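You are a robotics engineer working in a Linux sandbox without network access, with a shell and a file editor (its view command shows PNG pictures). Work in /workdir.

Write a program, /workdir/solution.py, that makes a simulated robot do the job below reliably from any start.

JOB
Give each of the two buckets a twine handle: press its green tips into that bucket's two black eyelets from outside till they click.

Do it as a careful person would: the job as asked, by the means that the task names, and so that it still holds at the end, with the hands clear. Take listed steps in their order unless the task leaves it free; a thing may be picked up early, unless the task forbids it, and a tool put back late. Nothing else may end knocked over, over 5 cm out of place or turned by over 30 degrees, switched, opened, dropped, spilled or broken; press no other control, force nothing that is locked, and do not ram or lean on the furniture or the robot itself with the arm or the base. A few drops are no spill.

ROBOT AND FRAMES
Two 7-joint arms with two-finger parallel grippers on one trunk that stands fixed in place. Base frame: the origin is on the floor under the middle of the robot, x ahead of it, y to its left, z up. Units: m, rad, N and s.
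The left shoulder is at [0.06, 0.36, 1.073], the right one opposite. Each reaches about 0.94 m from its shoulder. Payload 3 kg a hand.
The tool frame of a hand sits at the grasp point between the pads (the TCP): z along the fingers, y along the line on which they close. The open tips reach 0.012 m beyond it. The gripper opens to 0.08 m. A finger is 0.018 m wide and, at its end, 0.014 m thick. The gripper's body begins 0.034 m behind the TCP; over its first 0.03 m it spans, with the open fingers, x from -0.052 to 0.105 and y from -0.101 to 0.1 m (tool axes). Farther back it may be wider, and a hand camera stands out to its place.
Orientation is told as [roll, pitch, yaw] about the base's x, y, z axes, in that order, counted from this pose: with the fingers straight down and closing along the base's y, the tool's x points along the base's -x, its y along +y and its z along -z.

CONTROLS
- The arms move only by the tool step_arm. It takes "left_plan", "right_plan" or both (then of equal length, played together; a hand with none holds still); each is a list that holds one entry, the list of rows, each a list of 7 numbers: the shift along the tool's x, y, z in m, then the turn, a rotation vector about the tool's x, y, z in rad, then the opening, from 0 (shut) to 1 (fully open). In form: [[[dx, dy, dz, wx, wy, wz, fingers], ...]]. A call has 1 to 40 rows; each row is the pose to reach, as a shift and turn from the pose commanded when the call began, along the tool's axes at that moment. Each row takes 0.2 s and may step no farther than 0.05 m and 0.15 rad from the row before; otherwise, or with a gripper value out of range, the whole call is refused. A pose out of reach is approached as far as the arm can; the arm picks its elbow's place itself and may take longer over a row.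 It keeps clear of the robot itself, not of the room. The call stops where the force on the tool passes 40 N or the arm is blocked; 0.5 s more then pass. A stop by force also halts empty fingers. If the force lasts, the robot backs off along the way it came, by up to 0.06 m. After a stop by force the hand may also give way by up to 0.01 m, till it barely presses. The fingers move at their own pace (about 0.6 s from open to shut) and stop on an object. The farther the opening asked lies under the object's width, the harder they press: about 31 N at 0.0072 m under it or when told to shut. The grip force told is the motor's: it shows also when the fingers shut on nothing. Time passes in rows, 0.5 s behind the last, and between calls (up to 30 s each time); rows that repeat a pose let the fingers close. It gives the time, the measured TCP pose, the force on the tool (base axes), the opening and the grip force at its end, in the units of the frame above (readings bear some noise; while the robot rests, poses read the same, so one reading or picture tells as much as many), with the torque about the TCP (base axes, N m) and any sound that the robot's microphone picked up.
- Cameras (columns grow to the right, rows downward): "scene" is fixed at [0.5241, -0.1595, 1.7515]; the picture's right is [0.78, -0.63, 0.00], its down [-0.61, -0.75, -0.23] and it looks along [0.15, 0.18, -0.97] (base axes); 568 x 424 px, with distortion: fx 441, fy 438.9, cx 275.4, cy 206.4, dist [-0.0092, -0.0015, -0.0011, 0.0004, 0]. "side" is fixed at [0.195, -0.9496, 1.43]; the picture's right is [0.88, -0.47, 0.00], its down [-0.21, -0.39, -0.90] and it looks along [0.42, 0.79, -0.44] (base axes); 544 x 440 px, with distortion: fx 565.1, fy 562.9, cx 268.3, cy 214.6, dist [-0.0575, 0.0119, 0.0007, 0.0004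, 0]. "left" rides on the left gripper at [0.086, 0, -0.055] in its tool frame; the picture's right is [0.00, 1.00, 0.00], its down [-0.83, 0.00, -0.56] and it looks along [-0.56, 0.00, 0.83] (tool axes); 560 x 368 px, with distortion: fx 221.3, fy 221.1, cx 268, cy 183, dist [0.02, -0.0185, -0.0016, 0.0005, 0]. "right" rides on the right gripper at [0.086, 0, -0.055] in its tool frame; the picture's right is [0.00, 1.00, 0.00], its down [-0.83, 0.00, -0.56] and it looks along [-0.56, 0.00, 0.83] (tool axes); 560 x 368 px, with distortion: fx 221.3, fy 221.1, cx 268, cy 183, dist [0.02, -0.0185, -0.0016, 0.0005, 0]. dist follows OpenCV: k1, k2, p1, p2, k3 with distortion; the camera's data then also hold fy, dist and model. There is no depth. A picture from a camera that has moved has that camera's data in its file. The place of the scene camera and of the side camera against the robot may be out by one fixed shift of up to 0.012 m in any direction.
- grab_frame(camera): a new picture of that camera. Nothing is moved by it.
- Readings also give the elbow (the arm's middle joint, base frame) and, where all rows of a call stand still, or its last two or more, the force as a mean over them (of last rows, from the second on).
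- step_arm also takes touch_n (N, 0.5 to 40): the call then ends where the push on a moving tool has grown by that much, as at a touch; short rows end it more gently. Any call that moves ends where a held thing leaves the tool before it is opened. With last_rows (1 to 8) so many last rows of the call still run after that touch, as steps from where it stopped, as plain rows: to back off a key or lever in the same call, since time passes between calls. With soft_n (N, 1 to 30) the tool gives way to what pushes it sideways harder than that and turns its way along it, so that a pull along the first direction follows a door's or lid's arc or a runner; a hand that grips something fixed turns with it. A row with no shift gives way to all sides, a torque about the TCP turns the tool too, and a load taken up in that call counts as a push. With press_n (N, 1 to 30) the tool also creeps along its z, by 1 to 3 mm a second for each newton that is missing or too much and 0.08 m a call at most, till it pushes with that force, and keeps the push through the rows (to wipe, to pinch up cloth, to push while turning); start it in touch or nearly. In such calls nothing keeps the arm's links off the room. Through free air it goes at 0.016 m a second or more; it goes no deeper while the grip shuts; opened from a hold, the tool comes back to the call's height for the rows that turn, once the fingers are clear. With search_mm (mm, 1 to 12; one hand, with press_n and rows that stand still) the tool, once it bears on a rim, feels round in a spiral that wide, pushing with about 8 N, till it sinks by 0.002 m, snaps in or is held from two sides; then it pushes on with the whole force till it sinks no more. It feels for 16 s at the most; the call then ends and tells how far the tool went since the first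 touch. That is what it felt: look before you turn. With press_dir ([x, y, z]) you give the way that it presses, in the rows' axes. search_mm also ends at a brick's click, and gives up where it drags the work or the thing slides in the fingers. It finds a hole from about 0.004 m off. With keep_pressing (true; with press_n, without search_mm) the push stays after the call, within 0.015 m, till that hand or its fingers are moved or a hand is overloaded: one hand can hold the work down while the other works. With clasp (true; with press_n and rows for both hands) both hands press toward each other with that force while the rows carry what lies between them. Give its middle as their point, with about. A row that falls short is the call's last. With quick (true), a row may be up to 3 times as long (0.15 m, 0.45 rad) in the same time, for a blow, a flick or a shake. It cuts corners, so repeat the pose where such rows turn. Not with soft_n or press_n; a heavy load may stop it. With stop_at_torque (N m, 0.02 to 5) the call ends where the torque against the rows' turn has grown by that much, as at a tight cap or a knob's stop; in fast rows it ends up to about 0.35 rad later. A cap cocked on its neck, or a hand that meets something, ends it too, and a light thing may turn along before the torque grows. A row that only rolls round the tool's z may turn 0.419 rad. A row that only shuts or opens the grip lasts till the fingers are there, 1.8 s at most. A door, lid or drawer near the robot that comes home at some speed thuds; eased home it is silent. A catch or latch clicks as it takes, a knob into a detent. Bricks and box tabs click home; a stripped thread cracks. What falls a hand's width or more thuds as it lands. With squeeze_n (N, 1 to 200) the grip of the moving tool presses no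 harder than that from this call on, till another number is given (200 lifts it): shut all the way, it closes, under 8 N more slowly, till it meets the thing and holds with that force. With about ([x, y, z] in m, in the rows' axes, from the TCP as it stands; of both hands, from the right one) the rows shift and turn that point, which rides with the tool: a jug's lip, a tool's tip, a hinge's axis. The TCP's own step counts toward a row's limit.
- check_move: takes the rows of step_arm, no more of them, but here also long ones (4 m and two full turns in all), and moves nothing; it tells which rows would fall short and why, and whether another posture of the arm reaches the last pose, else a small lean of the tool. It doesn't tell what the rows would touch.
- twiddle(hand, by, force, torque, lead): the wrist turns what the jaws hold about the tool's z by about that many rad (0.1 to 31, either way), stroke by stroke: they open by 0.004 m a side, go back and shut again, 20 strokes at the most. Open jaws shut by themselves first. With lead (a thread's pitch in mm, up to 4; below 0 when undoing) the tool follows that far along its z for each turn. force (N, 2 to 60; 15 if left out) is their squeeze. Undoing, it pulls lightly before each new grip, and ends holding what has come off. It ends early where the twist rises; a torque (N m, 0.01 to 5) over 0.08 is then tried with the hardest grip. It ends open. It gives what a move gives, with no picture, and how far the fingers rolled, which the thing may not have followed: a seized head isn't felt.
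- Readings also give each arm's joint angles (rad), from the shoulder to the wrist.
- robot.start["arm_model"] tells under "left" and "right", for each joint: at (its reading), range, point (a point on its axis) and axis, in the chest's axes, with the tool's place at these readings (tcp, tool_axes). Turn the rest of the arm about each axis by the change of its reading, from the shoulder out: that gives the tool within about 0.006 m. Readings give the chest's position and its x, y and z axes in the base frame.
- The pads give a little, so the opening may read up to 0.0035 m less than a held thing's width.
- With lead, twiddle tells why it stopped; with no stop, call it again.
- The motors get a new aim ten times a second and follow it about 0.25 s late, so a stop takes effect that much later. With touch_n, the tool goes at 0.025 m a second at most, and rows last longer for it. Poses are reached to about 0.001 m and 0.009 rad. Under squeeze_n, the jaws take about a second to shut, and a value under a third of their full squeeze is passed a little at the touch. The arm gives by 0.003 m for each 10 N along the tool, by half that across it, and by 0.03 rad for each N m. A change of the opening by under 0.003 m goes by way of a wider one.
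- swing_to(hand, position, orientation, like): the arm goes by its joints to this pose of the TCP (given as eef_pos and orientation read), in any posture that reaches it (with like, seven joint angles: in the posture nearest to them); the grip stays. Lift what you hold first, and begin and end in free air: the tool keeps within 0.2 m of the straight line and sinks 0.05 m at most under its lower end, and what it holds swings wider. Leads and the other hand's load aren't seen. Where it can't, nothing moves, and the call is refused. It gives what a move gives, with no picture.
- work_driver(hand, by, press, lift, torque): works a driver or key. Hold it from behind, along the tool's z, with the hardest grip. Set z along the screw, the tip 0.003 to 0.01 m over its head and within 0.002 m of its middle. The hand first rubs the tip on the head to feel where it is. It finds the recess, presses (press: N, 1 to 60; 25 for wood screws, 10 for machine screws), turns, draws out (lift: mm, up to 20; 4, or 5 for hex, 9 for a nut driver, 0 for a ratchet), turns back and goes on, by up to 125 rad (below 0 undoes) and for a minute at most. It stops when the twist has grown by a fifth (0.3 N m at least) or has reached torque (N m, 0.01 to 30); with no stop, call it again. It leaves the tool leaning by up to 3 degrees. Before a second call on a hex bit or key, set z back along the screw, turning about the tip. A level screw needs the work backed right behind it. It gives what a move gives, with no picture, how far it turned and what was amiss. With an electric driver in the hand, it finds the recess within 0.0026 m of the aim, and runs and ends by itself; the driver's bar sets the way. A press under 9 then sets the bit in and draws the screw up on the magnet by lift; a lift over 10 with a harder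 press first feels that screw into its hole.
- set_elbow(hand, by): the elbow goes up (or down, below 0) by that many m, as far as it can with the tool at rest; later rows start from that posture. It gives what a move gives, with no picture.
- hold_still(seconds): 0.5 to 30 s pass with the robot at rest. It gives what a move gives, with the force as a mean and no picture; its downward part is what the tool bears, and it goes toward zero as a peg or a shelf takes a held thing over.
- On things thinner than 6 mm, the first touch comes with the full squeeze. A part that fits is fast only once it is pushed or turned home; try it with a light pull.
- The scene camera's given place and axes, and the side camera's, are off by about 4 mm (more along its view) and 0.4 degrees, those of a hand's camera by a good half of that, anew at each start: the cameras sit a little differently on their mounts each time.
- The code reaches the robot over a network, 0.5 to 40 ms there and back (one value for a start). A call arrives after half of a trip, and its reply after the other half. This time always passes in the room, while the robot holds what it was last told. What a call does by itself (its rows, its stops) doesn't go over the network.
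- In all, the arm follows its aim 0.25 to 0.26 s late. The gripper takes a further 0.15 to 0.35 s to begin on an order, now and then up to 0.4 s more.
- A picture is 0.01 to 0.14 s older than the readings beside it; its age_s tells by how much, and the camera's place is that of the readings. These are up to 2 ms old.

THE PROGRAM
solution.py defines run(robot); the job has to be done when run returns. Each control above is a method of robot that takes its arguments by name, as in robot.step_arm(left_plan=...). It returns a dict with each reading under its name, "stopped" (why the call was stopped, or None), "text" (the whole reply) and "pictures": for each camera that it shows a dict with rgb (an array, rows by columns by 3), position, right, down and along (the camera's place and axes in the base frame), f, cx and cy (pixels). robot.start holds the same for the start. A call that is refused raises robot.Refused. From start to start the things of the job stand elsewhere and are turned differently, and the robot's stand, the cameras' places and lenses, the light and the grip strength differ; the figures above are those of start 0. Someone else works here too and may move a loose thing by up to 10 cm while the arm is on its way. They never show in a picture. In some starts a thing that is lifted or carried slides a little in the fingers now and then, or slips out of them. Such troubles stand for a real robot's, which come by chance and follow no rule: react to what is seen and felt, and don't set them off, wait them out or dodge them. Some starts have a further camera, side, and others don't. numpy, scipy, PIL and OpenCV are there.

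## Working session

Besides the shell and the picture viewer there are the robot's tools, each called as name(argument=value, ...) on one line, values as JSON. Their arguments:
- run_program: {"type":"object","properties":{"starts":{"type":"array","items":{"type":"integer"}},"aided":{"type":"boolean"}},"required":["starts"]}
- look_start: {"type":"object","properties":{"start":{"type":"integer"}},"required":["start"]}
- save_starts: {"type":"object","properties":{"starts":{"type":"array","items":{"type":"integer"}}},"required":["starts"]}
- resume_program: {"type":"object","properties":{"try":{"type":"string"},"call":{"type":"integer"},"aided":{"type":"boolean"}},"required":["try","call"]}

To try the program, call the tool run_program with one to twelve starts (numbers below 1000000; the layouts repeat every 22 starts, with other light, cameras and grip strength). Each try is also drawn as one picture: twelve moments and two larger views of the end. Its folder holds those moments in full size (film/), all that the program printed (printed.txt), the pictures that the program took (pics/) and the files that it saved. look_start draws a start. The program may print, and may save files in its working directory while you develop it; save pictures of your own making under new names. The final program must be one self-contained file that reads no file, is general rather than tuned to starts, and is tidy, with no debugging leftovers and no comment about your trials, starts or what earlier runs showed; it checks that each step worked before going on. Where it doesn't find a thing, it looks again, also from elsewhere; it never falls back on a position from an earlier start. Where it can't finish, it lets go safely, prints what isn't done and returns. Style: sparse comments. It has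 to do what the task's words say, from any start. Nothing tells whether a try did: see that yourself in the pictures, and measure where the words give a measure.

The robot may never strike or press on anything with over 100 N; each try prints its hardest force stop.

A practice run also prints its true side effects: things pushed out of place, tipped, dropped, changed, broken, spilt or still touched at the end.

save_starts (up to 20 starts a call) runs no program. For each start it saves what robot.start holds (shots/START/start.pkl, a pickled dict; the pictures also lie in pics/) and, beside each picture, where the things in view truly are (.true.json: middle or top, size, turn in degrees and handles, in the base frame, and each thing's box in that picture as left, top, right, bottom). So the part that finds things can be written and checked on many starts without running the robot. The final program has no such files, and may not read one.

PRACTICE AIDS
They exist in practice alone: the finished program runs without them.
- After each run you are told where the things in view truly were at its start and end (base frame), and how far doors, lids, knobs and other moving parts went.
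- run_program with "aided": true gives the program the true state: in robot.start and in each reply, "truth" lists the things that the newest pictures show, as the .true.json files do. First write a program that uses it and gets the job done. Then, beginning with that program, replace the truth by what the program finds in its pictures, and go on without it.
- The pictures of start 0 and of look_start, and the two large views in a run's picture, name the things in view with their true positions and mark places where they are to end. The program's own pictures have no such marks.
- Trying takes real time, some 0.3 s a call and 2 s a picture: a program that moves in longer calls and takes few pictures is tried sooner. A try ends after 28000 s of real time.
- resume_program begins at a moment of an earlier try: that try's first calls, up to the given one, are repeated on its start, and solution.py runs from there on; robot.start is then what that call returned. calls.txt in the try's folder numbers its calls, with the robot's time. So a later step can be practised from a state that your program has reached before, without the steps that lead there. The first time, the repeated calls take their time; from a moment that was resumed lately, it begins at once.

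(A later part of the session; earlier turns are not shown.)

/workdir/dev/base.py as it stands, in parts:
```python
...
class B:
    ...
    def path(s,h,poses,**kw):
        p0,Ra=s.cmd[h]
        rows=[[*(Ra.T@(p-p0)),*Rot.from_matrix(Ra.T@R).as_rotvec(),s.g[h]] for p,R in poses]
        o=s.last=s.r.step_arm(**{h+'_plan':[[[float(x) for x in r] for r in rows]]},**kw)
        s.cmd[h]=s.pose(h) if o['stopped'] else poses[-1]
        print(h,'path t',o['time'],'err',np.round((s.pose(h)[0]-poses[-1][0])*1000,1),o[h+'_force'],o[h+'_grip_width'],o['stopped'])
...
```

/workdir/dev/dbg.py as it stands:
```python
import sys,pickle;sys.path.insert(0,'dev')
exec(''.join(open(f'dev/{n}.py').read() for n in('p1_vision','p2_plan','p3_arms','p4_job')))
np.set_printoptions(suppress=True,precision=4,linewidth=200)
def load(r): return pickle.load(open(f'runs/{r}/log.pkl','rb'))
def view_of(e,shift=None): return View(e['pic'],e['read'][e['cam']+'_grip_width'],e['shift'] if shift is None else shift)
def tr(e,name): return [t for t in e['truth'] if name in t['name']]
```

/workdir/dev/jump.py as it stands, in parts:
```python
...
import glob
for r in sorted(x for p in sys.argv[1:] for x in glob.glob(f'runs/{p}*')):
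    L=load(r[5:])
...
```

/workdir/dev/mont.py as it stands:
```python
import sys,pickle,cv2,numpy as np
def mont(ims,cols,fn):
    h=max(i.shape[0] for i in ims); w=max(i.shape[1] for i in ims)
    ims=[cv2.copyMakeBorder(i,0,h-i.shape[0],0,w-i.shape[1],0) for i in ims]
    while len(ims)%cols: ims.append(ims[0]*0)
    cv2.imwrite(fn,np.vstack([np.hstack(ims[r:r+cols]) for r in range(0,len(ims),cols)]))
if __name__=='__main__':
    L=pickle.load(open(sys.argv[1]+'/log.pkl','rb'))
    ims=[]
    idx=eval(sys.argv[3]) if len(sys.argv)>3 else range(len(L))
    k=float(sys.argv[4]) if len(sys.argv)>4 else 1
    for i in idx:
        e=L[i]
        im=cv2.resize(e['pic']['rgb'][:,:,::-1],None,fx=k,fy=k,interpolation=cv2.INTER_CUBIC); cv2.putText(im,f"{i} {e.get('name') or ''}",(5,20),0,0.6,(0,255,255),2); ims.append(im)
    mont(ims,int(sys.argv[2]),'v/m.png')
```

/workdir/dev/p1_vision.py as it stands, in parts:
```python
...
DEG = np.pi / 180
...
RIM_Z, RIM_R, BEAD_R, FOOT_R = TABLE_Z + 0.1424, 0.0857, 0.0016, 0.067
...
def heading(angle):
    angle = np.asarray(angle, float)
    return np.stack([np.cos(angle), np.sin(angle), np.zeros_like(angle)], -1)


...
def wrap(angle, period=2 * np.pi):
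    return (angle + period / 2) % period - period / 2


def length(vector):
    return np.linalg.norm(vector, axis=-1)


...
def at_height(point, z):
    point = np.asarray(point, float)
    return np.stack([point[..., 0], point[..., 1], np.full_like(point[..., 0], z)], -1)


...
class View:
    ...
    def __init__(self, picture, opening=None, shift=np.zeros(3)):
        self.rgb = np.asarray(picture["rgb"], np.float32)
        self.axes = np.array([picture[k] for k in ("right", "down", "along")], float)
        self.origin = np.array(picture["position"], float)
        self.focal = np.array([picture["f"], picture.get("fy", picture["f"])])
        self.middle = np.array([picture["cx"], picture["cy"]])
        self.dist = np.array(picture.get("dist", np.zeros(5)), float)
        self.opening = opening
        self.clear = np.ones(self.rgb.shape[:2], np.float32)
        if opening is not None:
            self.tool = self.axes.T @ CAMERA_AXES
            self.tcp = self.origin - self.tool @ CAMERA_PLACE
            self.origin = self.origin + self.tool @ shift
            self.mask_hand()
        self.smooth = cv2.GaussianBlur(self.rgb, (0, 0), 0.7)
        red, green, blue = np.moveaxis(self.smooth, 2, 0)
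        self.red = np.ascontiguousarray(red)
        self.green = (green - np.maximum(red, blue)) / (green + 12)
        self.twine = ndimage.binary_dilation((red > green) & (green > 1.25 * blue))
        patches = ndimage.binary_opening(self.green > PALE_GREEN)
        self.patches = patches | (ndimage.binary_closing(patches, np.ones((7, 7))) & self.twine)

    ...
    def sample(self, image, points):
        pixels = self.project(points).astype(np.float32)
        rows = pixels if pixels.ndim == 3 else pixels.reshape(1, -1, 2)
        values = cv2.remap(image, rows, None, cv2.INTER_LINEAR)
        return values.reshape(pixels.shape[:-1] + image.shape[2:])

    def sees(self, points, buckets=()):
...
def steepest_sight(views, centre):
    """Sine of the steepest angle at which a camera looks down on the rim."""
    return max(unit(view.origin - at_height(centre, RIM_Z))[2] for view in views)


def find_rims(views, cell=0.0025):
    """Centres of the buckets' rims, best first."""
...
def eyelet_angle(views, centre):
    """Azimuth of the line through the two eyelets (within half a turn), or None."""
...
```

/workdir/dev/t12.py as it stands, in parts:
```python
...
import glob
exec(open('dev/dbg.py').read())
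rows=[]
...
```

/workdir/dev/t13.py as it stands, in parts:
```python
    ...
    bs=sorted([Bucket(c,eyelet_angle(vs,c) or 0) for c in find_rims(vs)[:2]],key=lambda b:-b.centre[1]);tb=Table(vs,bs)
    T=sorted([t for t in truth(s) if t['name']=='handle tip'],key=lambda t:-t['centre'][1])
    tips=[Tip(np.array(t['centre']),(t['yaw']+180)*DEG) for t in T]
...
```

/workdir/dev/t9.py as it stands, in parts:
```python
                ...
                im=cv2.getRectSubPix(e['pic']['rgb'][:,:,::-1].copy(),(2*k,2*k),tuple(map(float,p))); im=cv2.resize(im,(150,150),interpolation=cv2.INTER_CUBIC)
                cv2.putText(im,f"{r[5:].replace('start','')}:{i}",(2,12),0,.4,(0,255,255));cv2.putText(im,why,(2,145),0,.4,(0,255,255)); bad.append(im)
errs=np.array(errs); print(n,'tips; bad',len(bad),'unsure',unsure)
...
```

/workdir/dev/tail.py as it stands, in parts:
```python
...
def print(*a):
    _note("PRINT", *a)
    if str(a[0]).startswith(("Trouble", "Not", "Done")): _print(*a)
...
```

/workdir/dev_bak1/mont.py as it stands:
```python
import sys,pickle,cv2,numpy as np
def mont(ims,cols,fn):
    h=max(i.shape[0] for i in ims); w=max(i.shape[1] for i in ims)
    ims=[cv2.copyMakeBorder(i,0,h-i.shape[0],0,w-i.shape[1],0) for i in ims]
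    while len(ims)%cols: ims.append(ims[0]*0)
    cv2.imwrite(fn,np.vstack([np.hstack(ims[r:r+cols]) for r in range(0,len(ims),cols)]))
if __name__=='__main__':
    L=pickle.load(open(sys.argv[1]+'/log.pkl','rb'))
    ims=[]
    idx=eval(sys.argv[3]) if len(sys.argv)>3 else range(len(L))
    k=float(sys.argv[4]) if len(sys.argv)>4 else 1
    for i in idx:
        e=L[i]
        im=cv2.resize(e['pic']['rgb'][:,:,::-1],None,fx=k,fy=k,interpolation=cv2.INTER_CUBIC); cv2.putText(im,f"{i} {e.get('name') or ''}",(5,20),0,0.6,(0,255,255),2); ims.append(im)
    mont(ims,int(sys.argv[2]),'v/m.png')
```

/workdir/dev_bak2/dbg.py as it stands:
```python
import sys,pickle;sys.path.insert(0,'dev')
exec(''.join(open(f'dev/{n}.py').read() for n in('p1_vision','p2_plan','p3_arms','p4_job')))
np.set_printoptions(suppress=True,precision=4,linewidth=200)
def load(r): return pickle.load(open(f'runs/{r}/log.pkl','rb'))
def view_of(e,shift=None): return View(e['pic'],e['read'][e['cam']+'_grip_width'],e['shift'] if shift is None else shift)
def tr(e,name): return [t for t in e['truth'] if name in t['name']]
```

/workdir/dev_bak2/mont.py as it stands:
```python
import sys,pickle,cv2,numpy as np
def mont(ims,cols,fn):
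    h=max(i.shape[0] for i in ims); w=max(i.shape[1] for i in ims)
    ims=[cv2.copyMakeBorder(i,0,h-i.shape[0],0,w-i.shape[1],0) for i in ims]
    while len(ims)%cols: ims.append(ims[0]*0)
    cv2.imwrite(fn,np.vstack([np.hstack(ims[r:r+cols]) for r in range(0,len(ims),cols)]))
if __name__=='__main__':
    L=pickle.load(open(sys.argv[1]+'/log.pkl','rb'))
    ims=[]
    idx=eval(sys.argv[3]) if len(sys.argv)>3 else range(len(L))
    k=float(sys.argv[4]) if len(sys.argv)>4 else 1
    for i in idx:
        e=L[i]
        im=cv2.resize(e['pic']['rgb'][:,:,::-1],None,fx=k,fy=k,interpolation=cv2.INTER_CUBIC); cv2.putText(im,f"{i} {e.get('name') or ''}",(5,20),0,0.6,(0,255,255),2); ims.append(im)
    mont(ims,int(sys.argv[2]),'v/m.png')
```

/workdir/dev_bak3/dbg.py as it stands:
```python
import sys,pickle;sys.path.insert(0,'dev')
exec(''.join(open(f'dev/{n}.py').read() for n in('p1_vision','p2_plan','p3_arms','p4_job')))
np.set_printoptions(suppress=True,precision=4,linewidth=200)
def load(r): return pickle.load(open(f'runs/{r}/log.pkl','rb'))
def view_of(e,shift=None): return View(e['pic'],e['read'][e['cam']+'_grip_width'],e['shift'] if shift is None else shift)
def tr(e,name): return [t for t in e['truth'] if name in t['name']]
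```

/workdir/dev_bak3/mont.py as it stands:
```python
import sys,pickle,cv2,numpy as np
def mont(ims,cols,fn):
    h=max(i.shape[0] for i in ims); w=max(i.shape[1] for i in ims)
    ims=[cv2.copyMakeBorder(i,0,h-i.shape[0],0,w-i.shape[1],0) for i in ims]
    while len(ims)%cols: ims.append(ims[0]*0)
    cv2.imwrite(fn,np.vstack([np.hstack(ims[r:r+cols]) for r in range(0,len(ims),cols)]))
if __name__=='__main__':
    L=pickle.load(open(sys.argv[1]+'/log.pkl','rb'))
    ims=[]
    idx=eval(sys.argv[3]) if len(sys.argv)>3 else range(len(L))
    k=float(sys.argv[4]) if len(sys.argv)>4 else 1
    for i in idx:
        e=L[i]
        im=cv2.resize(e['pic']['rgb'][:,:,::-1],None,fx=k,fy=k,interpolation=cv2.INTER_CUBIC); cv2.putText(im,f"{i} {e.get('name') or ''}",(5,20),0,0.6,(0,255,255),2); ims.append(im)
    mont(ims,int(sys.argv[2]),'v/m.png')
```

```bash
cd /workdir && cat dev/p3_arms.py && cat dev/p2_plan.py
```

```text
# ---------------------------------------------------------------- moving

FULL_OPENING = 0.08


class Trouble(Exception):
    """A step didn't work out; the scene has to be looked at afresh."""


class Arms:
    """Moves the hands to poses in the base frame, and takes their pictures."""

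    def __init__(self, robot):
        self.robot, self.state = robot, robot.start
        self.opening = {hand: self.width(hand) for hand in HANDS}
        self.bias = {hand: np.zeros(6) for hand in HANDS}
        self.shift = {hand: np.zeros(3) for hand in HANDS}
        self.clicks = 0

    def pose(self, hand):
        rotation = Rotation.from_euler("xyz", self.state[f"{hand}_orientation"]).as_matrix() @ TOOL_DOWN
        return unwound(hand, pose_of(self.state[f"{hand}_eef_pos"], rotation) + self.bias[hand])

    def width(self, hand):
        return self.state[f"{hand}_grip_width"]

    def force(self, hand):
        return np.array(self.state[f"{hand}_force"])

    def look(self, hand):
        view = View(self.robot.grab_frame(camera=hand)["pictures"][hand], self.width(hand), self.shift[hand])
        self.bias[hand] += unwound(hand, pose_of(view.tcp, view.tool)) - self.pose(hand)
        return view

    def interpolate(self, hand, waypoints, step, turn):
        poses = [self.pose(hand)]
        for waypoint in waypoints:
            change = unwound(hand, waypoint) - poses[-1]
            count = int(max(length(change[:3]) / step, length(change[3:]) / turn)) + 1
            poses += list(np.linspace(poses[-1], poses[-1] + change, count + 1)[1:])
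        return poses[1:]

    def rows(self, hand, poses):
        here = self.pose(hand)
        frame, fingers = rotation_of(here), min(self.opening[hand] / FULL_OPENING, 1)
        rows = [[*(pose - here)[:3] @ frame, *Rotation.from_matrix(frame.T @ rotation_of(pose)).as_rotvec(), fingers]
                for pose in poses]
        return {f"{hand}_plan": [np.round(rows, 6).tolist()]}

    def can_reach(self, hand, *waypoints):
        rows = self.rows(hand, self.interpolate(hand, waypoints, 0.06, 0.3))
        return "fall short" not in self.robot.check_move(**rows)["text"]

    def play(self, hand, poses, **options):
        try:
            self.state = self.robot.step_arm(**self.rows(hand, poses), **options)
        except self.robot.Refused as refusal:
            raise Trouble(f"a move of the {hand} hand was refused: {refusal}")
        self.clicks += any(line.startswith("heard") and "snap" in line for line in self.state["text"].splitlines())
        return self.state["stopped"]

    def follow(self, hand, waypoints, step=0.03, turn=0.1, **options):
        """Moves through the waypoints; returns why it stopped short, or None."""
        poses = self.interpolate(hand, waypoints, step, turn)
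        for first in range(0, len(poses), 24):
            part = poses[first:first + 24]
            if stopped := self.play(hand, part, **options):
                return stopped
            miss = part[-1] - self.pose(hand)
            if length(miss[:3]) > 0.015 or length(miss[3:]) > 0.045:
                return "the pose was not reached"
        return None

    def go(self, hand, *waypoints, **options):
        if stopped := self.follow(hand, waypoints, **options):
            raise Trouble(f"the {hand} hand stopped: {stopped}")

    def settle(self, hand, goal, tolerance=0.001):
        for _ in range(4):
            miss = unwound(hand, goal) - self.pose(hand)
            if length(miss[:3]) < tolerance and length(miss[3:]) < 0.015:
                return
            self.go(hand, self.pose(hand) + 0.8 * miss)

    def set_opening(self, hand, opening):
        self.opening[hand] = opening
        self.play(hand, [self.pose(hand)])

    def travel(self, hand, goal, opening=None):
        """Goes to a pose above the buckets, rising first."""
        here = self.pose(hand)
        if here[2] < HOVER_Z - 0.01:
            self.go(hand, raised(here, HOVER_Z))
        opening = self.opening[hand] if opening is None else opening
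        if abs(opening - self.opening[hand]) > 0.001 or length(unwound(hand, goal) - here) > 0.02:
            self.opening[hand] = opening
            self.go(hand, goal)

    def park(self, hand):
        self.travel(hand, make_pose([0.5, 0.42 * SIDE[hand], 1.03], -0.8 * SIDE[hand]))


# ---------------------------------------------------------------- planning
# A pose is (x, y, z, yaw, tilt about x, tilt about y); at yaw 0 the hand's camera looks along +x.

SIDE = {"left": 1, "right": -1}
SHOULDER = {hand: np.array([0.06, 0.36 * SIDE[hand], 1.073]) for hand in HANDS}
ROLL_MIDDLE, ROLL_SPAN = -0.785, 2.72
MAX_REACH = 0.698
HOVER_Z = RIM_Z + 0.06
RIM_GRIP_Z, RIM_GRIP_R, WALL_SLOPE, RIM_OPENING = RIM_Z - 0.0114, 0.083, 7 * DEG, 0.024
TIP_GRIP_Z, TIP_GRIP_BACK, TIP_LEAN = TABLE_Z + 0.0145, 0.004, 8 * DEG
TIP_AXIS_BELOW = TIP_GRIP_Z - TIP_Z
SEATED_R, STANDOFF_R = EYELET_R + BLOCK_LENGTH / 2 + TIP_GRIP_BACK, 0.14
TWINE_SLACK, TWINE_TAUT = 0.295, 0.355
# Angles between hand and tip at which the fingers take the block by its sides.
PIN_AHEAD = np.array([0, 10, -10, 20, -20, 30, -30]) * DEG
EITHER_WAY = np.concatenate([PIN_AHEAD, PIN_AHEAD + np.pi])
# Outline of a hand from above when it is down at a tip: (behind, ahead, half width).
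HAND_OUTLINE = np.array([[-0.044, 0.026, 0.102], [0.0, 0.044, 0.03], [-0.118, 0.0, 0.026]])

Grip = namedtuple("Grip", "hand bearing side")
Stroke = namedtuple("Stroke", "grip end")
Plan = namedtuple("Plan", "cost tip eyelet turning holding")


def make_pose(point, yaw, lean_toward=0.0, lean=0.0):
    tilt = lean * heading(np.add(lean_toward, np.pi / 2))
    parts = (*np.moveaxis(np.asarray(point, float), -1, 0), yaw, tilt[..., 0], tilt[..., 1])
    return np.stack(np.broadcast_arrays(*parts), -1)


def rotation_of(pose):
    tilt = Rotation.from_rotvec([pose[4], pose[5], 0])
    return (tilt * Rotation.from_rotvec(pose[3] * UP)).as_matrix() @ TOOL_DOWN


def pose_of(point, rotation):
    back = -rotation[:, 2]
    tilt = unit(np.cross(UP, back)) * np.arccos(np.clip(back[2], -1, 1))
    ahead = Rotation.from_rotvec(-tilt).apply(-rotation[:, 0])
    return np.array([*point, azimuth(ahead), tilt[0], tilt[1]])


def moved(pose, shift):
    return pose + np.concatenate([shift, np.zeros(3)])


def raised(pose, z):
    return moved(pose, (z - pose[2]) * UP)


def rim_pose(place, grip):
    angle = place[..., 2] + grip.bearing
    return make_pose(at_height(place, RIM_GRIP_Z) + RIM_GRIP_R * heading(angle), angle + grip.side * np.pi / 2,
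                     angle, WALL_SLOPE)


def tip_pose(tip, slant):
    yaw = tip.angle + slant
    return make_pose(at_height(tip.centre, TIP_GRIP_Z) - TIP_GRIP_BACK * heading(tip.angle), yaw, yaw + np.pi, TIP_LEAN)


def eyelet_pose(place, eyelet, radius):
    outward = place[..., 2] + eyelet * np.pi
    return make_pose(eyelet_point(place, eyelet, radius) + TIP_AXIS_BELOW * UP, outward + np.pi, outward, TIP_LEAN)


def wrist_of(hand, pose):
    """The tool's backward axis, the wrist's point on that axis, and the wrist's joint."""
    back = unit(np.stack([pose[..., 5], -pose[..., 4], np.ones_like(pose[..., 4])], -1))
    top = pose[..., :3] + 0.207 * back
    to_shoulder = SHOULDER[hand] - top
    return back, top, top + 0.088 * unit(to_shoulder - back * np.sum(to_shoulder * back, -1)[..., None])


def arm_azimuth(hand, pose):
    return azimuth(wrist_of(hand, pose)[1] - SHOULDER[hand])


def wrist_roll(hand, pose):
    """The last joint's angle, from the middle of its range."""
    return wrap(pose[..., 3] - arm_azimuth(hand, pose) - SIDE[hand] * ROLL_MIDDLE)


def unwound(hand, pose):
    """The same pose, with its yaw counted as the last joint has to turn."""
    yaw = arm_azimuth(hand, pose) + SIDE[hand] * ROLL_MIDDLE + wrist_roll(hand, pose)
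    return np.array([*pose[:3], yaw, *pose[4:]])


def strain(hand, pose, slack=0.0):
    """0 for a comfortable pose, rising to 1 at the arm's limits, and infinite beyond them."""
    reach = length(wrist_of(hand, pose)[2] - SHOULDER[hand])
    roll, across_body = SIDE[hand] * wrist_roll(hand, pose), -SIDE[hand] * arm_azimuth(hand, pose)
    roll = np.maximum(roll, 0.75 * np.maximum(across_body - 0.3, 0) - roll)
    worst = np.maximum((reach - MAX_REACH) / 0.05, (roll - ROLL_SPAN) / 0.3)
    return np.where(worst > slack / 0.05, np.inf, np.maximum(worst + 1, 0))


def arm_balls(hand, pose):
    """Balls that cover a hand, its camera, wrist and forearm."""
    back, top, wrist = wrist_of(hand, pose)
    behind, across = rotation_of(pose)[:, :2].T
    line = wrist - SHOULDER[hand]
    span = min(length(line), 0.715)
    along = (0.327 ** 2 - 0.393 ** 2 + span ** 2) / (2 * span)
    elbow = SHOULDER[hand] + along * unit(line) + (np.sqrt(0.327 ** 2 - along ** 2) + 0.02) * UP
    body = pose[:3] + 0.065 * back
    parts = [(body - 0.07 * across, body + 0.07 * across, 6, 0.036),
             (body - 0.02 * behind, body + 0.085 * behind, 4, 0.03),
             (body + 0.05 * back, top + 0.04 * back, 5, 0.05), (top, wrist, 3, 0.06), (wrist, elbow, 8, 0.06)]
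    return (np.vstack([np.linspace(a, b, count) for a, b, count, _ in parts]),
            np.concatenate([np.full(count, radius) for *_, count, radius in parts]))


def arm_gap(hand, pose, other_pose):
    (points, radii), (others, other_radii) = arm_balls(hand, pose), arm_balls(OTHER[hand], other_pose)
    return np.min(length(points[:, None] - others) - radii[:, None] - other_radii)


def outline_gap(pose, points, outline=HAND_OUTLINE):
    """Level distance of points from the boxes of a hand's outline."""
    offset = at_height(points, 0) - at_height(pose, 0)
    ahead, aside = (offset @ heading(pose[3]))[..., None], (offset @ heading(pose[3] + np.pi / 2))[..., None]
    beyond = np.maximum(np.maximum(outline[:, 0] - ahead, ahead - outline[:, 1]), 0)
    return np.hypot(beyond, np.maximum(np.abs(aside) - outline[:, 2], 0)).min(-1)


def clear_of(pose, bucket, place, margin):
    """Whether a hand that is down at the table stays clear of the bucket standing at place."""
    gaps = [outline_gap(pose, eyelet_point(place, eyelet, SEATED_R)) - 0.012 for eyelet in bucket.filled]
    return min([outline_gap(pose, place) - RIM_R - BEAD_R, *gaps]) > margin


def tip_opening(slant):
    return 0.028 + 0.016 * abs(np.sin(slant))


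def places_between(start, goal):
    count = int(max(length(goal[:2] - start[:2]) / 0.008, abs(goal[2] - start[2]) / (4 * DEG))) + 1
    return np.linspace(start, goal, count + 1)


def spots_round(centre, reach, spacing=0.016):
    span = np.arange(-(reach // spacing), reach // spacing + 1) * spacing
    offsets = np.array(list(itertools.product(span, span)))
    return centre[:2] + offsets[length(offsets) <= reach]


@dataclass
class Planner:
    """Chooses where one bucket is slid and turned to, and where the hands take hold."""
    table: Table
    bucket: Bucket
    neighbour: Bucket
    loose_tips: list

    def without(self, *tips):
        return replace(self, loose_tips=[tip for tip in self.loose_tips if tip not in tips])

    def neighbour_gap(self, points):
        gaps = [length(points[..., :2] - point[:2]) - 0.016 for point in self.neighbour.seated_tips()]
        return np.min([length(points[..., :2] - self.neighbour.centre[:2]) - RIM_R - BEAD_R, *gaps], 0)

    def has_room(self, places, slack=0.0):
        """Whether the bucket fits at these places, or is at least no more cramped than now."""
        places = np.vstack([self.bucket.place, places])
        rooms = [self.neighbour_gap(places) - RIM_R - 0.008, self.table.inside(places) - FOOT_R + 0.005,
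                 self.table.card_gap(places) - FOOT_R - 0.01]
        rooms += [length(places[:, :2] - tip.centre[:2]) - FOOT_R - 0.022 for tip in self.loose_tips]
        rooms += [self.neighbour_gap(eyelet_point(places, eyelet, EYELET_R + BLOCK_LENGTH)) - 0.008
                  for eyelet in self.bucket.filled]
        return np.all([room[1:] >= min(room[0], 0) - slack for room in rooms], 0)

    def grip_strain(self, grip, places, slack=0.0):
        outer_finger = at_height(places, 0) + (RIM_GRIP_R + 0.021) * heading(places[..., 2] + grip.bearing)
        fits = np.minimum(self.neighbour_gap(outer_finger) - 0.023, self.table.card_gap(outer_finger) - 0.035) > -slack
        return np.where(fits, strain(grip.hand, rim_pose(places, grip), slack), np.inf)

    def twine_needed(self, hand, tip, places):
        """Length of twine from the seated tip, round the bucket at these places, to this one on the table."""
        if not self.bucket.filled:
            return np.zeros(places.shape[:-1])
        wall, outward, offset = 0.08, SIDE[hand] * np.pi / 2, tip.centre[:2] - places[..., :2]
        wound = outward + wrap(azimuth(offset) - outward) - places[..., 2] - self.bucket.filled[0] * np.pi
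        leads = [np.sqrt(end ** 2 - wall ** 2) - wall * np.arccos(wall / end)
                 for end in (EYELET_R + BLOCK_LENGTH, np.maximum(length(offset), wall))]
        return np.hypot(sum(leads) + wall * np.abs(wound), EYELET_Z - TIP_Z)

    def twine_cost(self, hand, tip, places):
        """A twine that is drawn out turns its loose tip, and then drags it."""
        needed = self.twine_needed(hand, tip, places)
        return np.where(needed < TWINE_TAUT, (np.maximum(needed - TWINE_SLACK, 0) / 0.028) ** 2, np.inf)

    def can_make(self, stroke, start, slack):
        path = places_between(start, stroke.end)
        return self.has_room(path, slack).all() and np.isfinite(self.grip_strain(stroke.grip, path, slack)).all()

    def route(self, goal):
        """Strokes that slide and turn the bucket to goal, or None."""
        now = self.bucket.place
        if length(goal[:2] - now[:2]) < 0.002 and abs(goal[2] - now[2]) < 6 * DEG:
            return []
        if not self.has_room(places_between(now, goal), 0.002).all():
            return None
        grips = [Grip(hand, way * bearing * DEG, side) for hand in HANDS for bearing in range(20, 161, 10)
                 for way in (-1, 1) for side in (-1, 1)]
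        for count in range(1, 5):
            strokes = []
            for start, end in itertools.pairwise(np.linspace(now, goal, count + 1)):
                path = places_between(start, end)
                costs = [self.grip_strain(grip, path).max() + 0.3 * abs(np.cos(grip.bearing)) for grip in grips]
                if min(costs) < 0.9 + 0.1 * count:
                    strokes.append(Stroke(grips[np.argmin(costs)], end))
            if len(strokes) == count:
                return strokes
        return None

    def route_home(self, spare):
        """Strokes that put the bucket back, up to spare farther from its neighbour than it stood."""
        home, now = self.bucket.home, self.bucket.place
        wanted = home[:2] + spare * unit(home[:2] - self.neighbour.centre[:2])
        nearest = now[2] + wrap(home[2] - now[2])
        turns = [nearest + whole * 2 * np.pi + off * DEG for whole in (-1, 0, 1) for off in (0, -15, 15)]
        goals = [np.array([*centre, turn]) for centre in spots_round(home, 0.036, 0.008) for turn in turns
                 if abs(turn - now[2]) < 280 * DEG]
        goals.sort(key=lambda goal: length(goal[:2] - wanted) / 0.02 + abs(goal[2] - now[2]) / (90 * DEG)
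                   + abs(wrap(goal[2] - home[2])) / (15 * DEG))
        return next((strokes for strokes in map(self.route, goals) if strokes is not None), None)

    def hand_fits(self, hand, pose, opening):
        """Whether the hand can go down to the table at pose; this bucket is left out."""
        corners = [pose[:3] + ahead * heading(pose[3]) + way * half * heading(pose[3] + np.pi / 2)
                   for *ends, half in HAND_OUTLINE for ahead in ends for way in (-1, 1)]
        fingers = np.array([[-0.009, 0.009, opening / 2 + 0.014]])
        return (np.isfinite(strain(hand, pose)) and self.table.card_gap(np.array(corners)).min() > 0
                and clear_of(pose, self.neighbour, self.neighbour.place, 0.006)
                and all(outline_gap(pose, tip.centre, fingers) > 0.009 for tip in self.loose_tips))

    def tip_holds(self, hand, tip, slants):
        """The poses, by slant, at which the hand fits round the tip; the closing fingers straighten it."""
        return {slant: tip_pose(tip, slant) for slant in slants
                if self.without(tip).hand_fits(hand, tip_pose(tip, slant), tip_opening(slant))}

    def slant_now(self, hand, tip, slants):
        """The first slant at which the tip can be taken as the bucket stands now, or None."""
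        return next((slant for slant, pose in self.tip_holds(hand, tip, slants).items()
                     if clear_of(pose, self.bucket, self.bucket.place, 0.003)), None)

    def route_clear(self, hand, tip):
        """The shortest strokes after which the tip can be taken either way round, or None."""
        now, poses = self.bucket.place, self.tip_holds(hand, tip, EITHER_WAY).values()
        goals = np.vstack([at_height(spots_round(now, 0.17), now[2] + turn * DEG) for turn in (0, -45, 45)])
        costs = length((goals - now) / [0.02, 0.02, 20 * DEG]) + np.minimum(self.twine_cost(hand, tip, goals), 6)
        routes = (self.route(goal) for goal in goals[np.argsort(costs)]
                  if any(clear_of(pose, self.bucket, goal, 0.008) for pose in poses))
        return next((strokes for strokes in routes if strokes is not None), None)

    def resting_place(self, hand, slant):
        """How to lay down a tip that is held at this slant, so that it is easy to fit from there; or None."""
        bucket, outward = self.bucket, SIDE[hand] * np.pi / 2

        def cost(spot):
            offset, needed = spot.centre - bucket.centre, self.twine_needed(hand, spot, bucket.place)
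            return (abs(wrap(azimuth(offset) - outward)) + length(offset) / 0.1 + strain(hand, tip_pose(spot, 0))
                    + max(needed - TWINE_SLACK + 0.02, 0) / 0.015)

        def free(pose):
            return clear_of(pose, bucket, bucket.place, 0.012) and self.hand_fits(hand, pose, 0.05)

        def effort(spot):
            plan = replace(self, loose_tips=[*self.loose_tips, spot]).plan(hand, spot)
            return cost(spot) + (plan.cost if plan else 20)

        spots = [Tip(at_height(point, TIP_Z), angle * DEG) for point in spots_round(bucket.centre, 0.22, 0.03)
                 for angle in range(0, 360, 30) if self.table.inside(point) > 0.035]
        spots = (spot for spot in sorted(spots, key=cost) if free(tip_pose(spot, 0)) and free(tip_pose(spot, slant)))
        return min(itertools.islice(spots, 10), key=effort, default=None)

    def work_places(self, hand, centres):
        """Yields each way to hold the bucket with an eyelet facing the hand, and its costs at these centres."""
        bucket, now = self.bucket, self.bucket.place
        nearest = round((SIDE[hand] * 100 * DEG - now[2]) / np.pi)
        eyelets = [bucket.filled[0] + way for way in (-1, 1)] if bucket.filled else range(nearest - 1, nearest + 2)
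        for eyelet, facing in itertools.product(eyelets, np.arange(20, 181, 10) * DEG * SIDE[hand]):
            angle = facing - eyelet * np.pi
            if abs(angle - now[2]) > 200 * DEG:
                continue
            places = at_height(centres, angle)
            fingers, camera = (eyelet_point(places, eyelet, STANDOFF_R + reach) for reach in (0, 0.1))
            over_table = self.table.inside(fingers)
            fits = (self.has_room(places) & (over_table > 0.02) & (self.neighbour_gap(fingers) > 0.035)
                    & (self.table.card_gap(camera) > 0))
            costs = np.where(fits, np.maximum(0.06 - over_table, 0) / 0.02, np.inf)
            costs += 1.5 * strain(hand, eyelet_pose(places, eyelet, STANDOFF_R))
            costs += (abs(angle - now[2]) + abs(angle - bucket.home[2])) / (90 * DEG)
            twine_side = eyelet - bucket.filled[0] if bucket.filled else 0
            for offset, side in itertools.product((-30, -18, 18, 30), (-1, 1)):
                grip = Grip(OTHER[hand], (eyelet + 1) * np.pi + offset * DEG, side)
                awkward = abs(offset) / 20 + (offset * twine_side > 0)
                for lag in {0, 30 * DEG * twine_side}:
                    yield costs + 1.5 * self.grip_strain(grip, places) + awkward + abs(lag), eyelet, grip, angle, lag

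    def plan(self, hand, tip):
        """The cheapest way to get this tip into an eyelet, or None.

        The bucket is turned and set aside, the tip is taken, and the other hand brings the bucket to it.
        To keep the twine slack, the last part of the turn may be left to that hand.
        """
        now, later = self.bucket.place, self.without(tip)
        centres = spots_round(now, 0.13)
        poses = self.tip_holds(hand, tip, PIN_AHEAD)
        if not poses:
            return None
        aside_costs = np.min([np.where(outline_gap(pose, centres) > RIM_R + BEAD_R + 0.008,
                                       abs(slant) / (15 * DEG) + strain(hand, pose), np.inf)
                              for slant, pose in poses.items()], 0)
        aside_costs[~replace(self, bucket=replace(self.bucket, filled=[])).has_room(at_height(centres, 0))] = np.inf
        slides = aside_costs + length(centres - now[:2]) / 0.04 + length(centres[:, None] - centres) / 0.035
        options = []
        for costs, eyelet, grip, angle, lag in later.work_places(hand, centres):
            usable, asides = np.flatnonzero(np.isfinite(costs)), at_height(centres, angle + lag)
            totals = costs[usable, None] + slides[usable] + self.twine_cost(hand, tip, asides)
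            totals[:, later.grip_strain(grip, asides) > 1] = np.inf
            options += [(row.min(), eyelet, asides[row.argmin()], Stroke(grip, np.append(centre, angle)))
                        for row, centre in zip(totals, centres[usable]) if row.min() < np.inf]
        for cost, eyelet, aside, holding in sorted(options, key=lambda option: option[0])[:1500]:
            pressing = eyelet_pose(holding.end, eyelet, SEATED_R)
            if (any(clear_of(pose, self.bucket, aside, 0.008) for pose in poses.values())
                    and later.can_make(holding, aside, 0.001)
                    and all(arm_gap(hand, pressing, rim_pose(np.append(holding.end[:2], angle), holding.grip)) > 0.03
                            for angle in {aside[2], holding.end[2]})
                    and (turning := self.route(aside)) is not None):
                return Plan(cost, tip, eyelet, turning, holding)
        return None

    def best_plan(self, hand, tips):
        """The plan for one of the tips that also leaves the other easiest to fit."""
        def with_sequel(plan):
            end = plan.holding.end
            bucket = replace(self.bucket, centre=at_height(end, TABLE_Z), angle=end[2], filled=[plan.eyelet])
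            later = replace(self.without(plan.tip), bucket=bucket)
            sequels = [later.plan(hand, tip) for tip in tips if tip is not plan.tip]
            return plan.cost + sum(sequel.cost if sequel else 20 for sequel in sequels)

        return min(filter(None, (self.plan(hand, tip) for tip in tips)), key=with_sequel, default=None)
```

```bash
cd /workdir && cat > /tmp/a.py <<'E'
import sys,pickle,cv2,numpy as np;sys.path.insert(0,'dev')
from mont import mont
ims=[]
for s,h in((107,'right'),(138,'right'),(129,'right'),(122,'right'),(101,'left'),(1053,'left')):
    d=pickle.load(open(f'shots/{s}/start.pkl','rb'));im=d['pictures'][h]['rgb'][:,:,::-1].copy();cv2.putText(im,f'{s}{h}',(5,20),0,.6,(0,255,255),2);ims.append(im)
mont(ims,2,'v/m.png')
E
python3 /tmp/a.py
```

```text
(no output)
```

View /workdir/v/m.png

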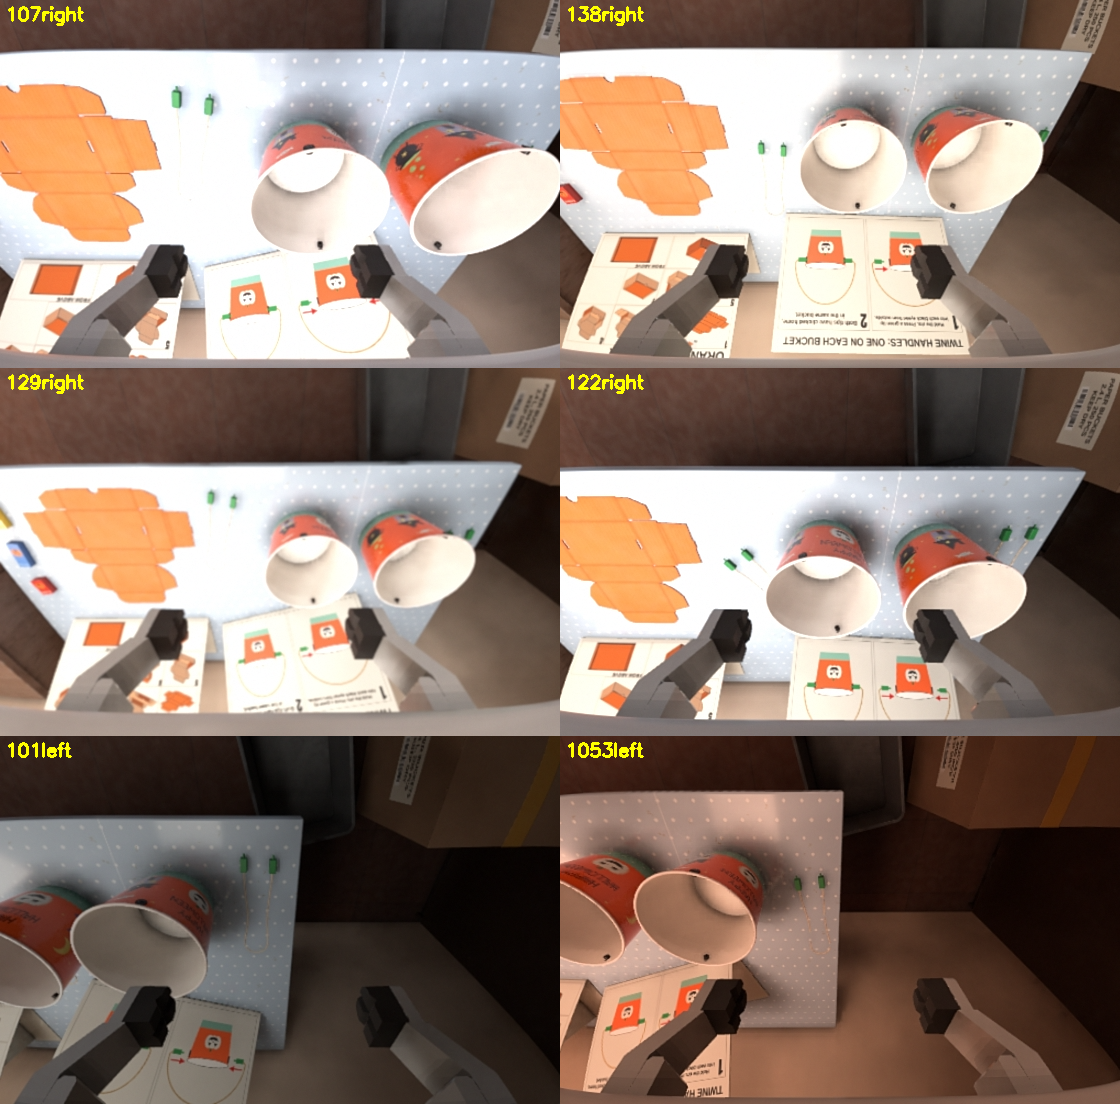

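```bash
cd /workdir && cat > dev/mkset.py <<'E'
"""a small set of logged pictures with truth, by kind"""
exec(open('dev/dbg.py').read())
import glob,collections,random
random.seed(1);S=collections.defaultdict(list)
for r in sorted(x for p in ('013','016','017','020') for x in glob.glob(f'runs/{p}*')):
    L=load(r[5:]);seen=set();lv={}
    for e in L[2:4]: lv[e['cam']]=np.percentile(e['pic']['rgb'].astype(float).mean(2),90)
    for i,e in enumerate(L):
        if not e['truth'] or i<2 or not e['shift'].any(): continue
        key=(e['cam'],tuple(np.round(e['pic']['position'],2)),len([t for t in tr(e,'handle tip') if t['centre'][2]<.75]))
        if key in seen: continue
        seen.add(key);e['id']=f"{r[5:].replace('start','')}:{i}";e['level']=lv[e['cam']]
        S[e['name'].split(' ')[1].split('/')[-1]].append(e)
print({k:len(v) for k,v in S.items()})
pickle.dump(dict(S),open('dev/set.pkl','wb'))
E
python3 dev/mkset.py; ls -la dev/set.pkl
python3 - <<'E'
import os;os.chdir('/workdir')
exec(open('dev/dbg.py').read())
L=load('021_start212')
for i in(2,3,6,7,45):
    e=L[i];im=e['pic']['rgb'].astype(float);print(i,e['cam'],e['name'],np.percentile(im.mean(2),[10,50,75,90]))
print(L[6]['pic']['rgb'][100,20:60:2].tolist())
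print(L[45]['pic']['rgb'][100,15:45:1].tolist())
E
```

```text
{'first_look': 82, 'grip_bucket': 269, 'take_tip': 252, 'aim': 100, 'fit_tip': 74, 'survey': 299, 'put_down': 15, 'seat_tip': 15}
-rw-r--r-- 1 agent agent 688804698 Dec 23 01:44 dev/set.pkl
2 left 5 first_look [ 37.     107.6667 224.3333 254.6667]
3 right 6 first_look [ 44.3333 146.     192.3333 207.    ]
6 left 11 make_stroke/grip_bucket [ 69.     199.     252.3333 255.    ]
7 left 14 survey [ 30.6667  92.6667 195.3333 252.3333]
45 left 166 make_stroke/grip_bucket [136.6667 235.3333 254.     255.    ]
[[255, 254, 254], [254, 254, 254], [255, 255, 255], [253, 254, 253], [255, 255, 255], [255, 255, 245], [252, 232, 206], [255, 231, 202], [255, 232, 204], [255, 233, 205], [254, 229, 202], [254, 230, 202], [254, 229, 202], [255, 231, 203], [255, 230, 203], [253, 228, 201], [254, 229, 202], [253, 229, 201], [254, 230, 202], [254, 229, 203]]
[[255, 255, 255], [255, 255, 255], [255, 255, 255], [255, 255, 255], [255, 255, 255], [255, 254, 255], [254, 254, 255], [255, 254, 255], [255, 255, 253], [255, 255, 247], [255, 248, 230], [252, 240, 215], [254, 239, 212], [255, 241, 212], [254, 239, 211], [255, 239, 211], [254, 237, 210], [255, 238, 211], [255, 239, 210], [255, 238, 210], [254, 236, 209], [255, 238, 210], [255, 238, 210], [254, 237, 208], [255, 239, 211], [255, 237, 210], [255, 237, 210], [254, 237, 209], [255, 238, 210], [255, 237, 209]]
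```

```bash
cd /workdir && cat > dev/t14.py <<'E'
"""rims under re-exposure: python3 dev/t14.py KIND N [levels]"""
exec(open('dev/dbg.py').read())
import random,time,multiprocessing as mp
from mont import mont
cv2.setNumThreads(1)
def exposed(e,level,cast=(1,1,1)):
    if not level: return view_of(e)
    rng=np.random.default_rng(0);g=level/e['level']
    im=e['pic']['rgb']*(g*np.array(cast))
    im=np.clip(im+rng.normal(0,1.0,im.shape),0,255).round().astype(np.uint8)
    return view_of({**e,'pic':{**e['pic'],'rgb':im}})
def one(a):
    e,level=E[a[0]],a[1];v=exposed(e,level);B=tr(e,'eyelet bucket');rims=find_rims([v]);out=[]
    false=sum(all(length(c[:2]-b['centre'][:2])>0.012 for b in B) for c in rims)
    for b in B:
        c0=np.array(b['centre']);ring=at_height(c0,RIM_Z)+RIM_R*heading(np.arange(36)*10*DEG)
        if steepest_sight([v],c0)<0.6 or v.sees(ring).mean()<0.6: continue
        c=min(rims,key=lambda c:length(c[:2]-c0[:2]),default=None)
        if c is None or length(c[:2]-c0[:2])>0.012: out.append((np.nan,np.nan));continue
        an=eyelet_angle([v],c);out.append((length(c[:2]-c0[:2])*1000,np.nan if an is None else abs(wrap(an/DEG-b['yaw']+135,180))))
    return out,false
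if __name__=='__main__':
    S=pickle.load(open('dev/set.pkl','rb'));random.seed(0)
    for kind in sys.argv[1].split(','):
        E=[e for e in S[kind] if e['level']<240];E=random.sample(E,min(len(E),int(sys.argv[2])))
        for level in eval(sys.argv[3]) if len(sys.argv)>3 else (0,110,270,310,350):
            t=time.time()
            with mp.Pool(2) as p: R=p.map(one,[(i,level) for i in range(len(E))])
            a=np.array([x for r,_ in R for x in r]);ok=~np.isnan(a[:,0])
            print(kind,level,'n',len(a),'miss',(~ok).sum(),'false',sum(f for _,f in R),'err',np.percentile(a[ok,0],[50,90,99,100]).round(1),'noangle',np.isnan(a[ok,1]).sum(),'ang',np.nanpercentile(a[ok,1],[90,100]).round(1),f'{time.time()-t:.0f}s',
              [E[i]['id'] for i,(r,f) in enumerate(R) if f or any(np.isnan(x[0]) or x[0]>4 for x in r)][:4])
E
python3 dev/t14.py grip_bucket,survey,take_tip 100
```

```text
grip_bucket 0 n 101 miss 0 false 0 err [1.1 2.1 3.3 4.7] noangle 0 ang [1.3 2.4] 9s ['016_18:23']
grip_bucket 110 n 101 miss 3 false 0 err [1.1 2.1 3.4 4.4] noangle 0 ang [1.3 2.4] 8s ['016_18:23', '020_9:51', '013_9:42', '017_9:85']
grip_bucket 270 n 101 miss 19 false 0 err [1.  2.  3.5 3.5] noangle 0 ang [1.4 2.4] 9s ['016_18:23', '016_13:25', '017_0:59', '013_14:44']
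grip_bucket 310 n 101 miss 42 false 0 err [1.  1.9 4.1 4.2] noangle 0 ang [1.4 2.4] 8s ['016_18:23', '016_13:25', '016_20:35', '016_17:28']
grip_bucket 350 n 101 miss 58 false 1 err [1.1 1.9 3.8 3.8] noangle 0 ang [1.3 1.9] 8s ['016_18:23', '016_19:20', '016_13:25', '016_8:14']
survey 0 n 93 miss 0 false 4 err [1.5 2.7 3.5 5.6] noangle 11 ang [2.4 4.5] 11s ['013_14:25', '020_16:144', '013_14:22', '017_9:101']
survey 110 n 93 miss 0 false 0 err [1.4 2.6 3.7 5.6] noangle 15 ang [2.4 4.4] 9s ['013_14:25']
survey 270 n 93 miss 4 false 4 err [1.6 3.  6.3 6.4] noangle 15 ang [1.9 5. ] 11s ['013_14:25', '013_9:29', '020_16:144', '013_14:22']
survey 310 n 93 miss 34 false 7 err [1.8 3.6 4.8 5.4] noangle 6 ang [1.7 3.4] 11s ['016_8:22', '017_16:33', '013_11:51', '017_0:43']
survey 350 n 93 miss 62 false 7 err [1.6 3.  4.7 4.8] noangle 0 ang [1.5 2.3] 10s ['016_8:22', '017_16:33', '016_17:14', '016_17:6']Traceback (most recent call last):
  File "/workdir/dev/t14.py", line 29, in <module>
    a=np.array([x for r,_ in R for x in r]);ok=~np.isnan(a[:,0])
                                                         ~^^^^^
IndexError: too many indices for array: array is 1-dimensional, but 2 were indexed
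```

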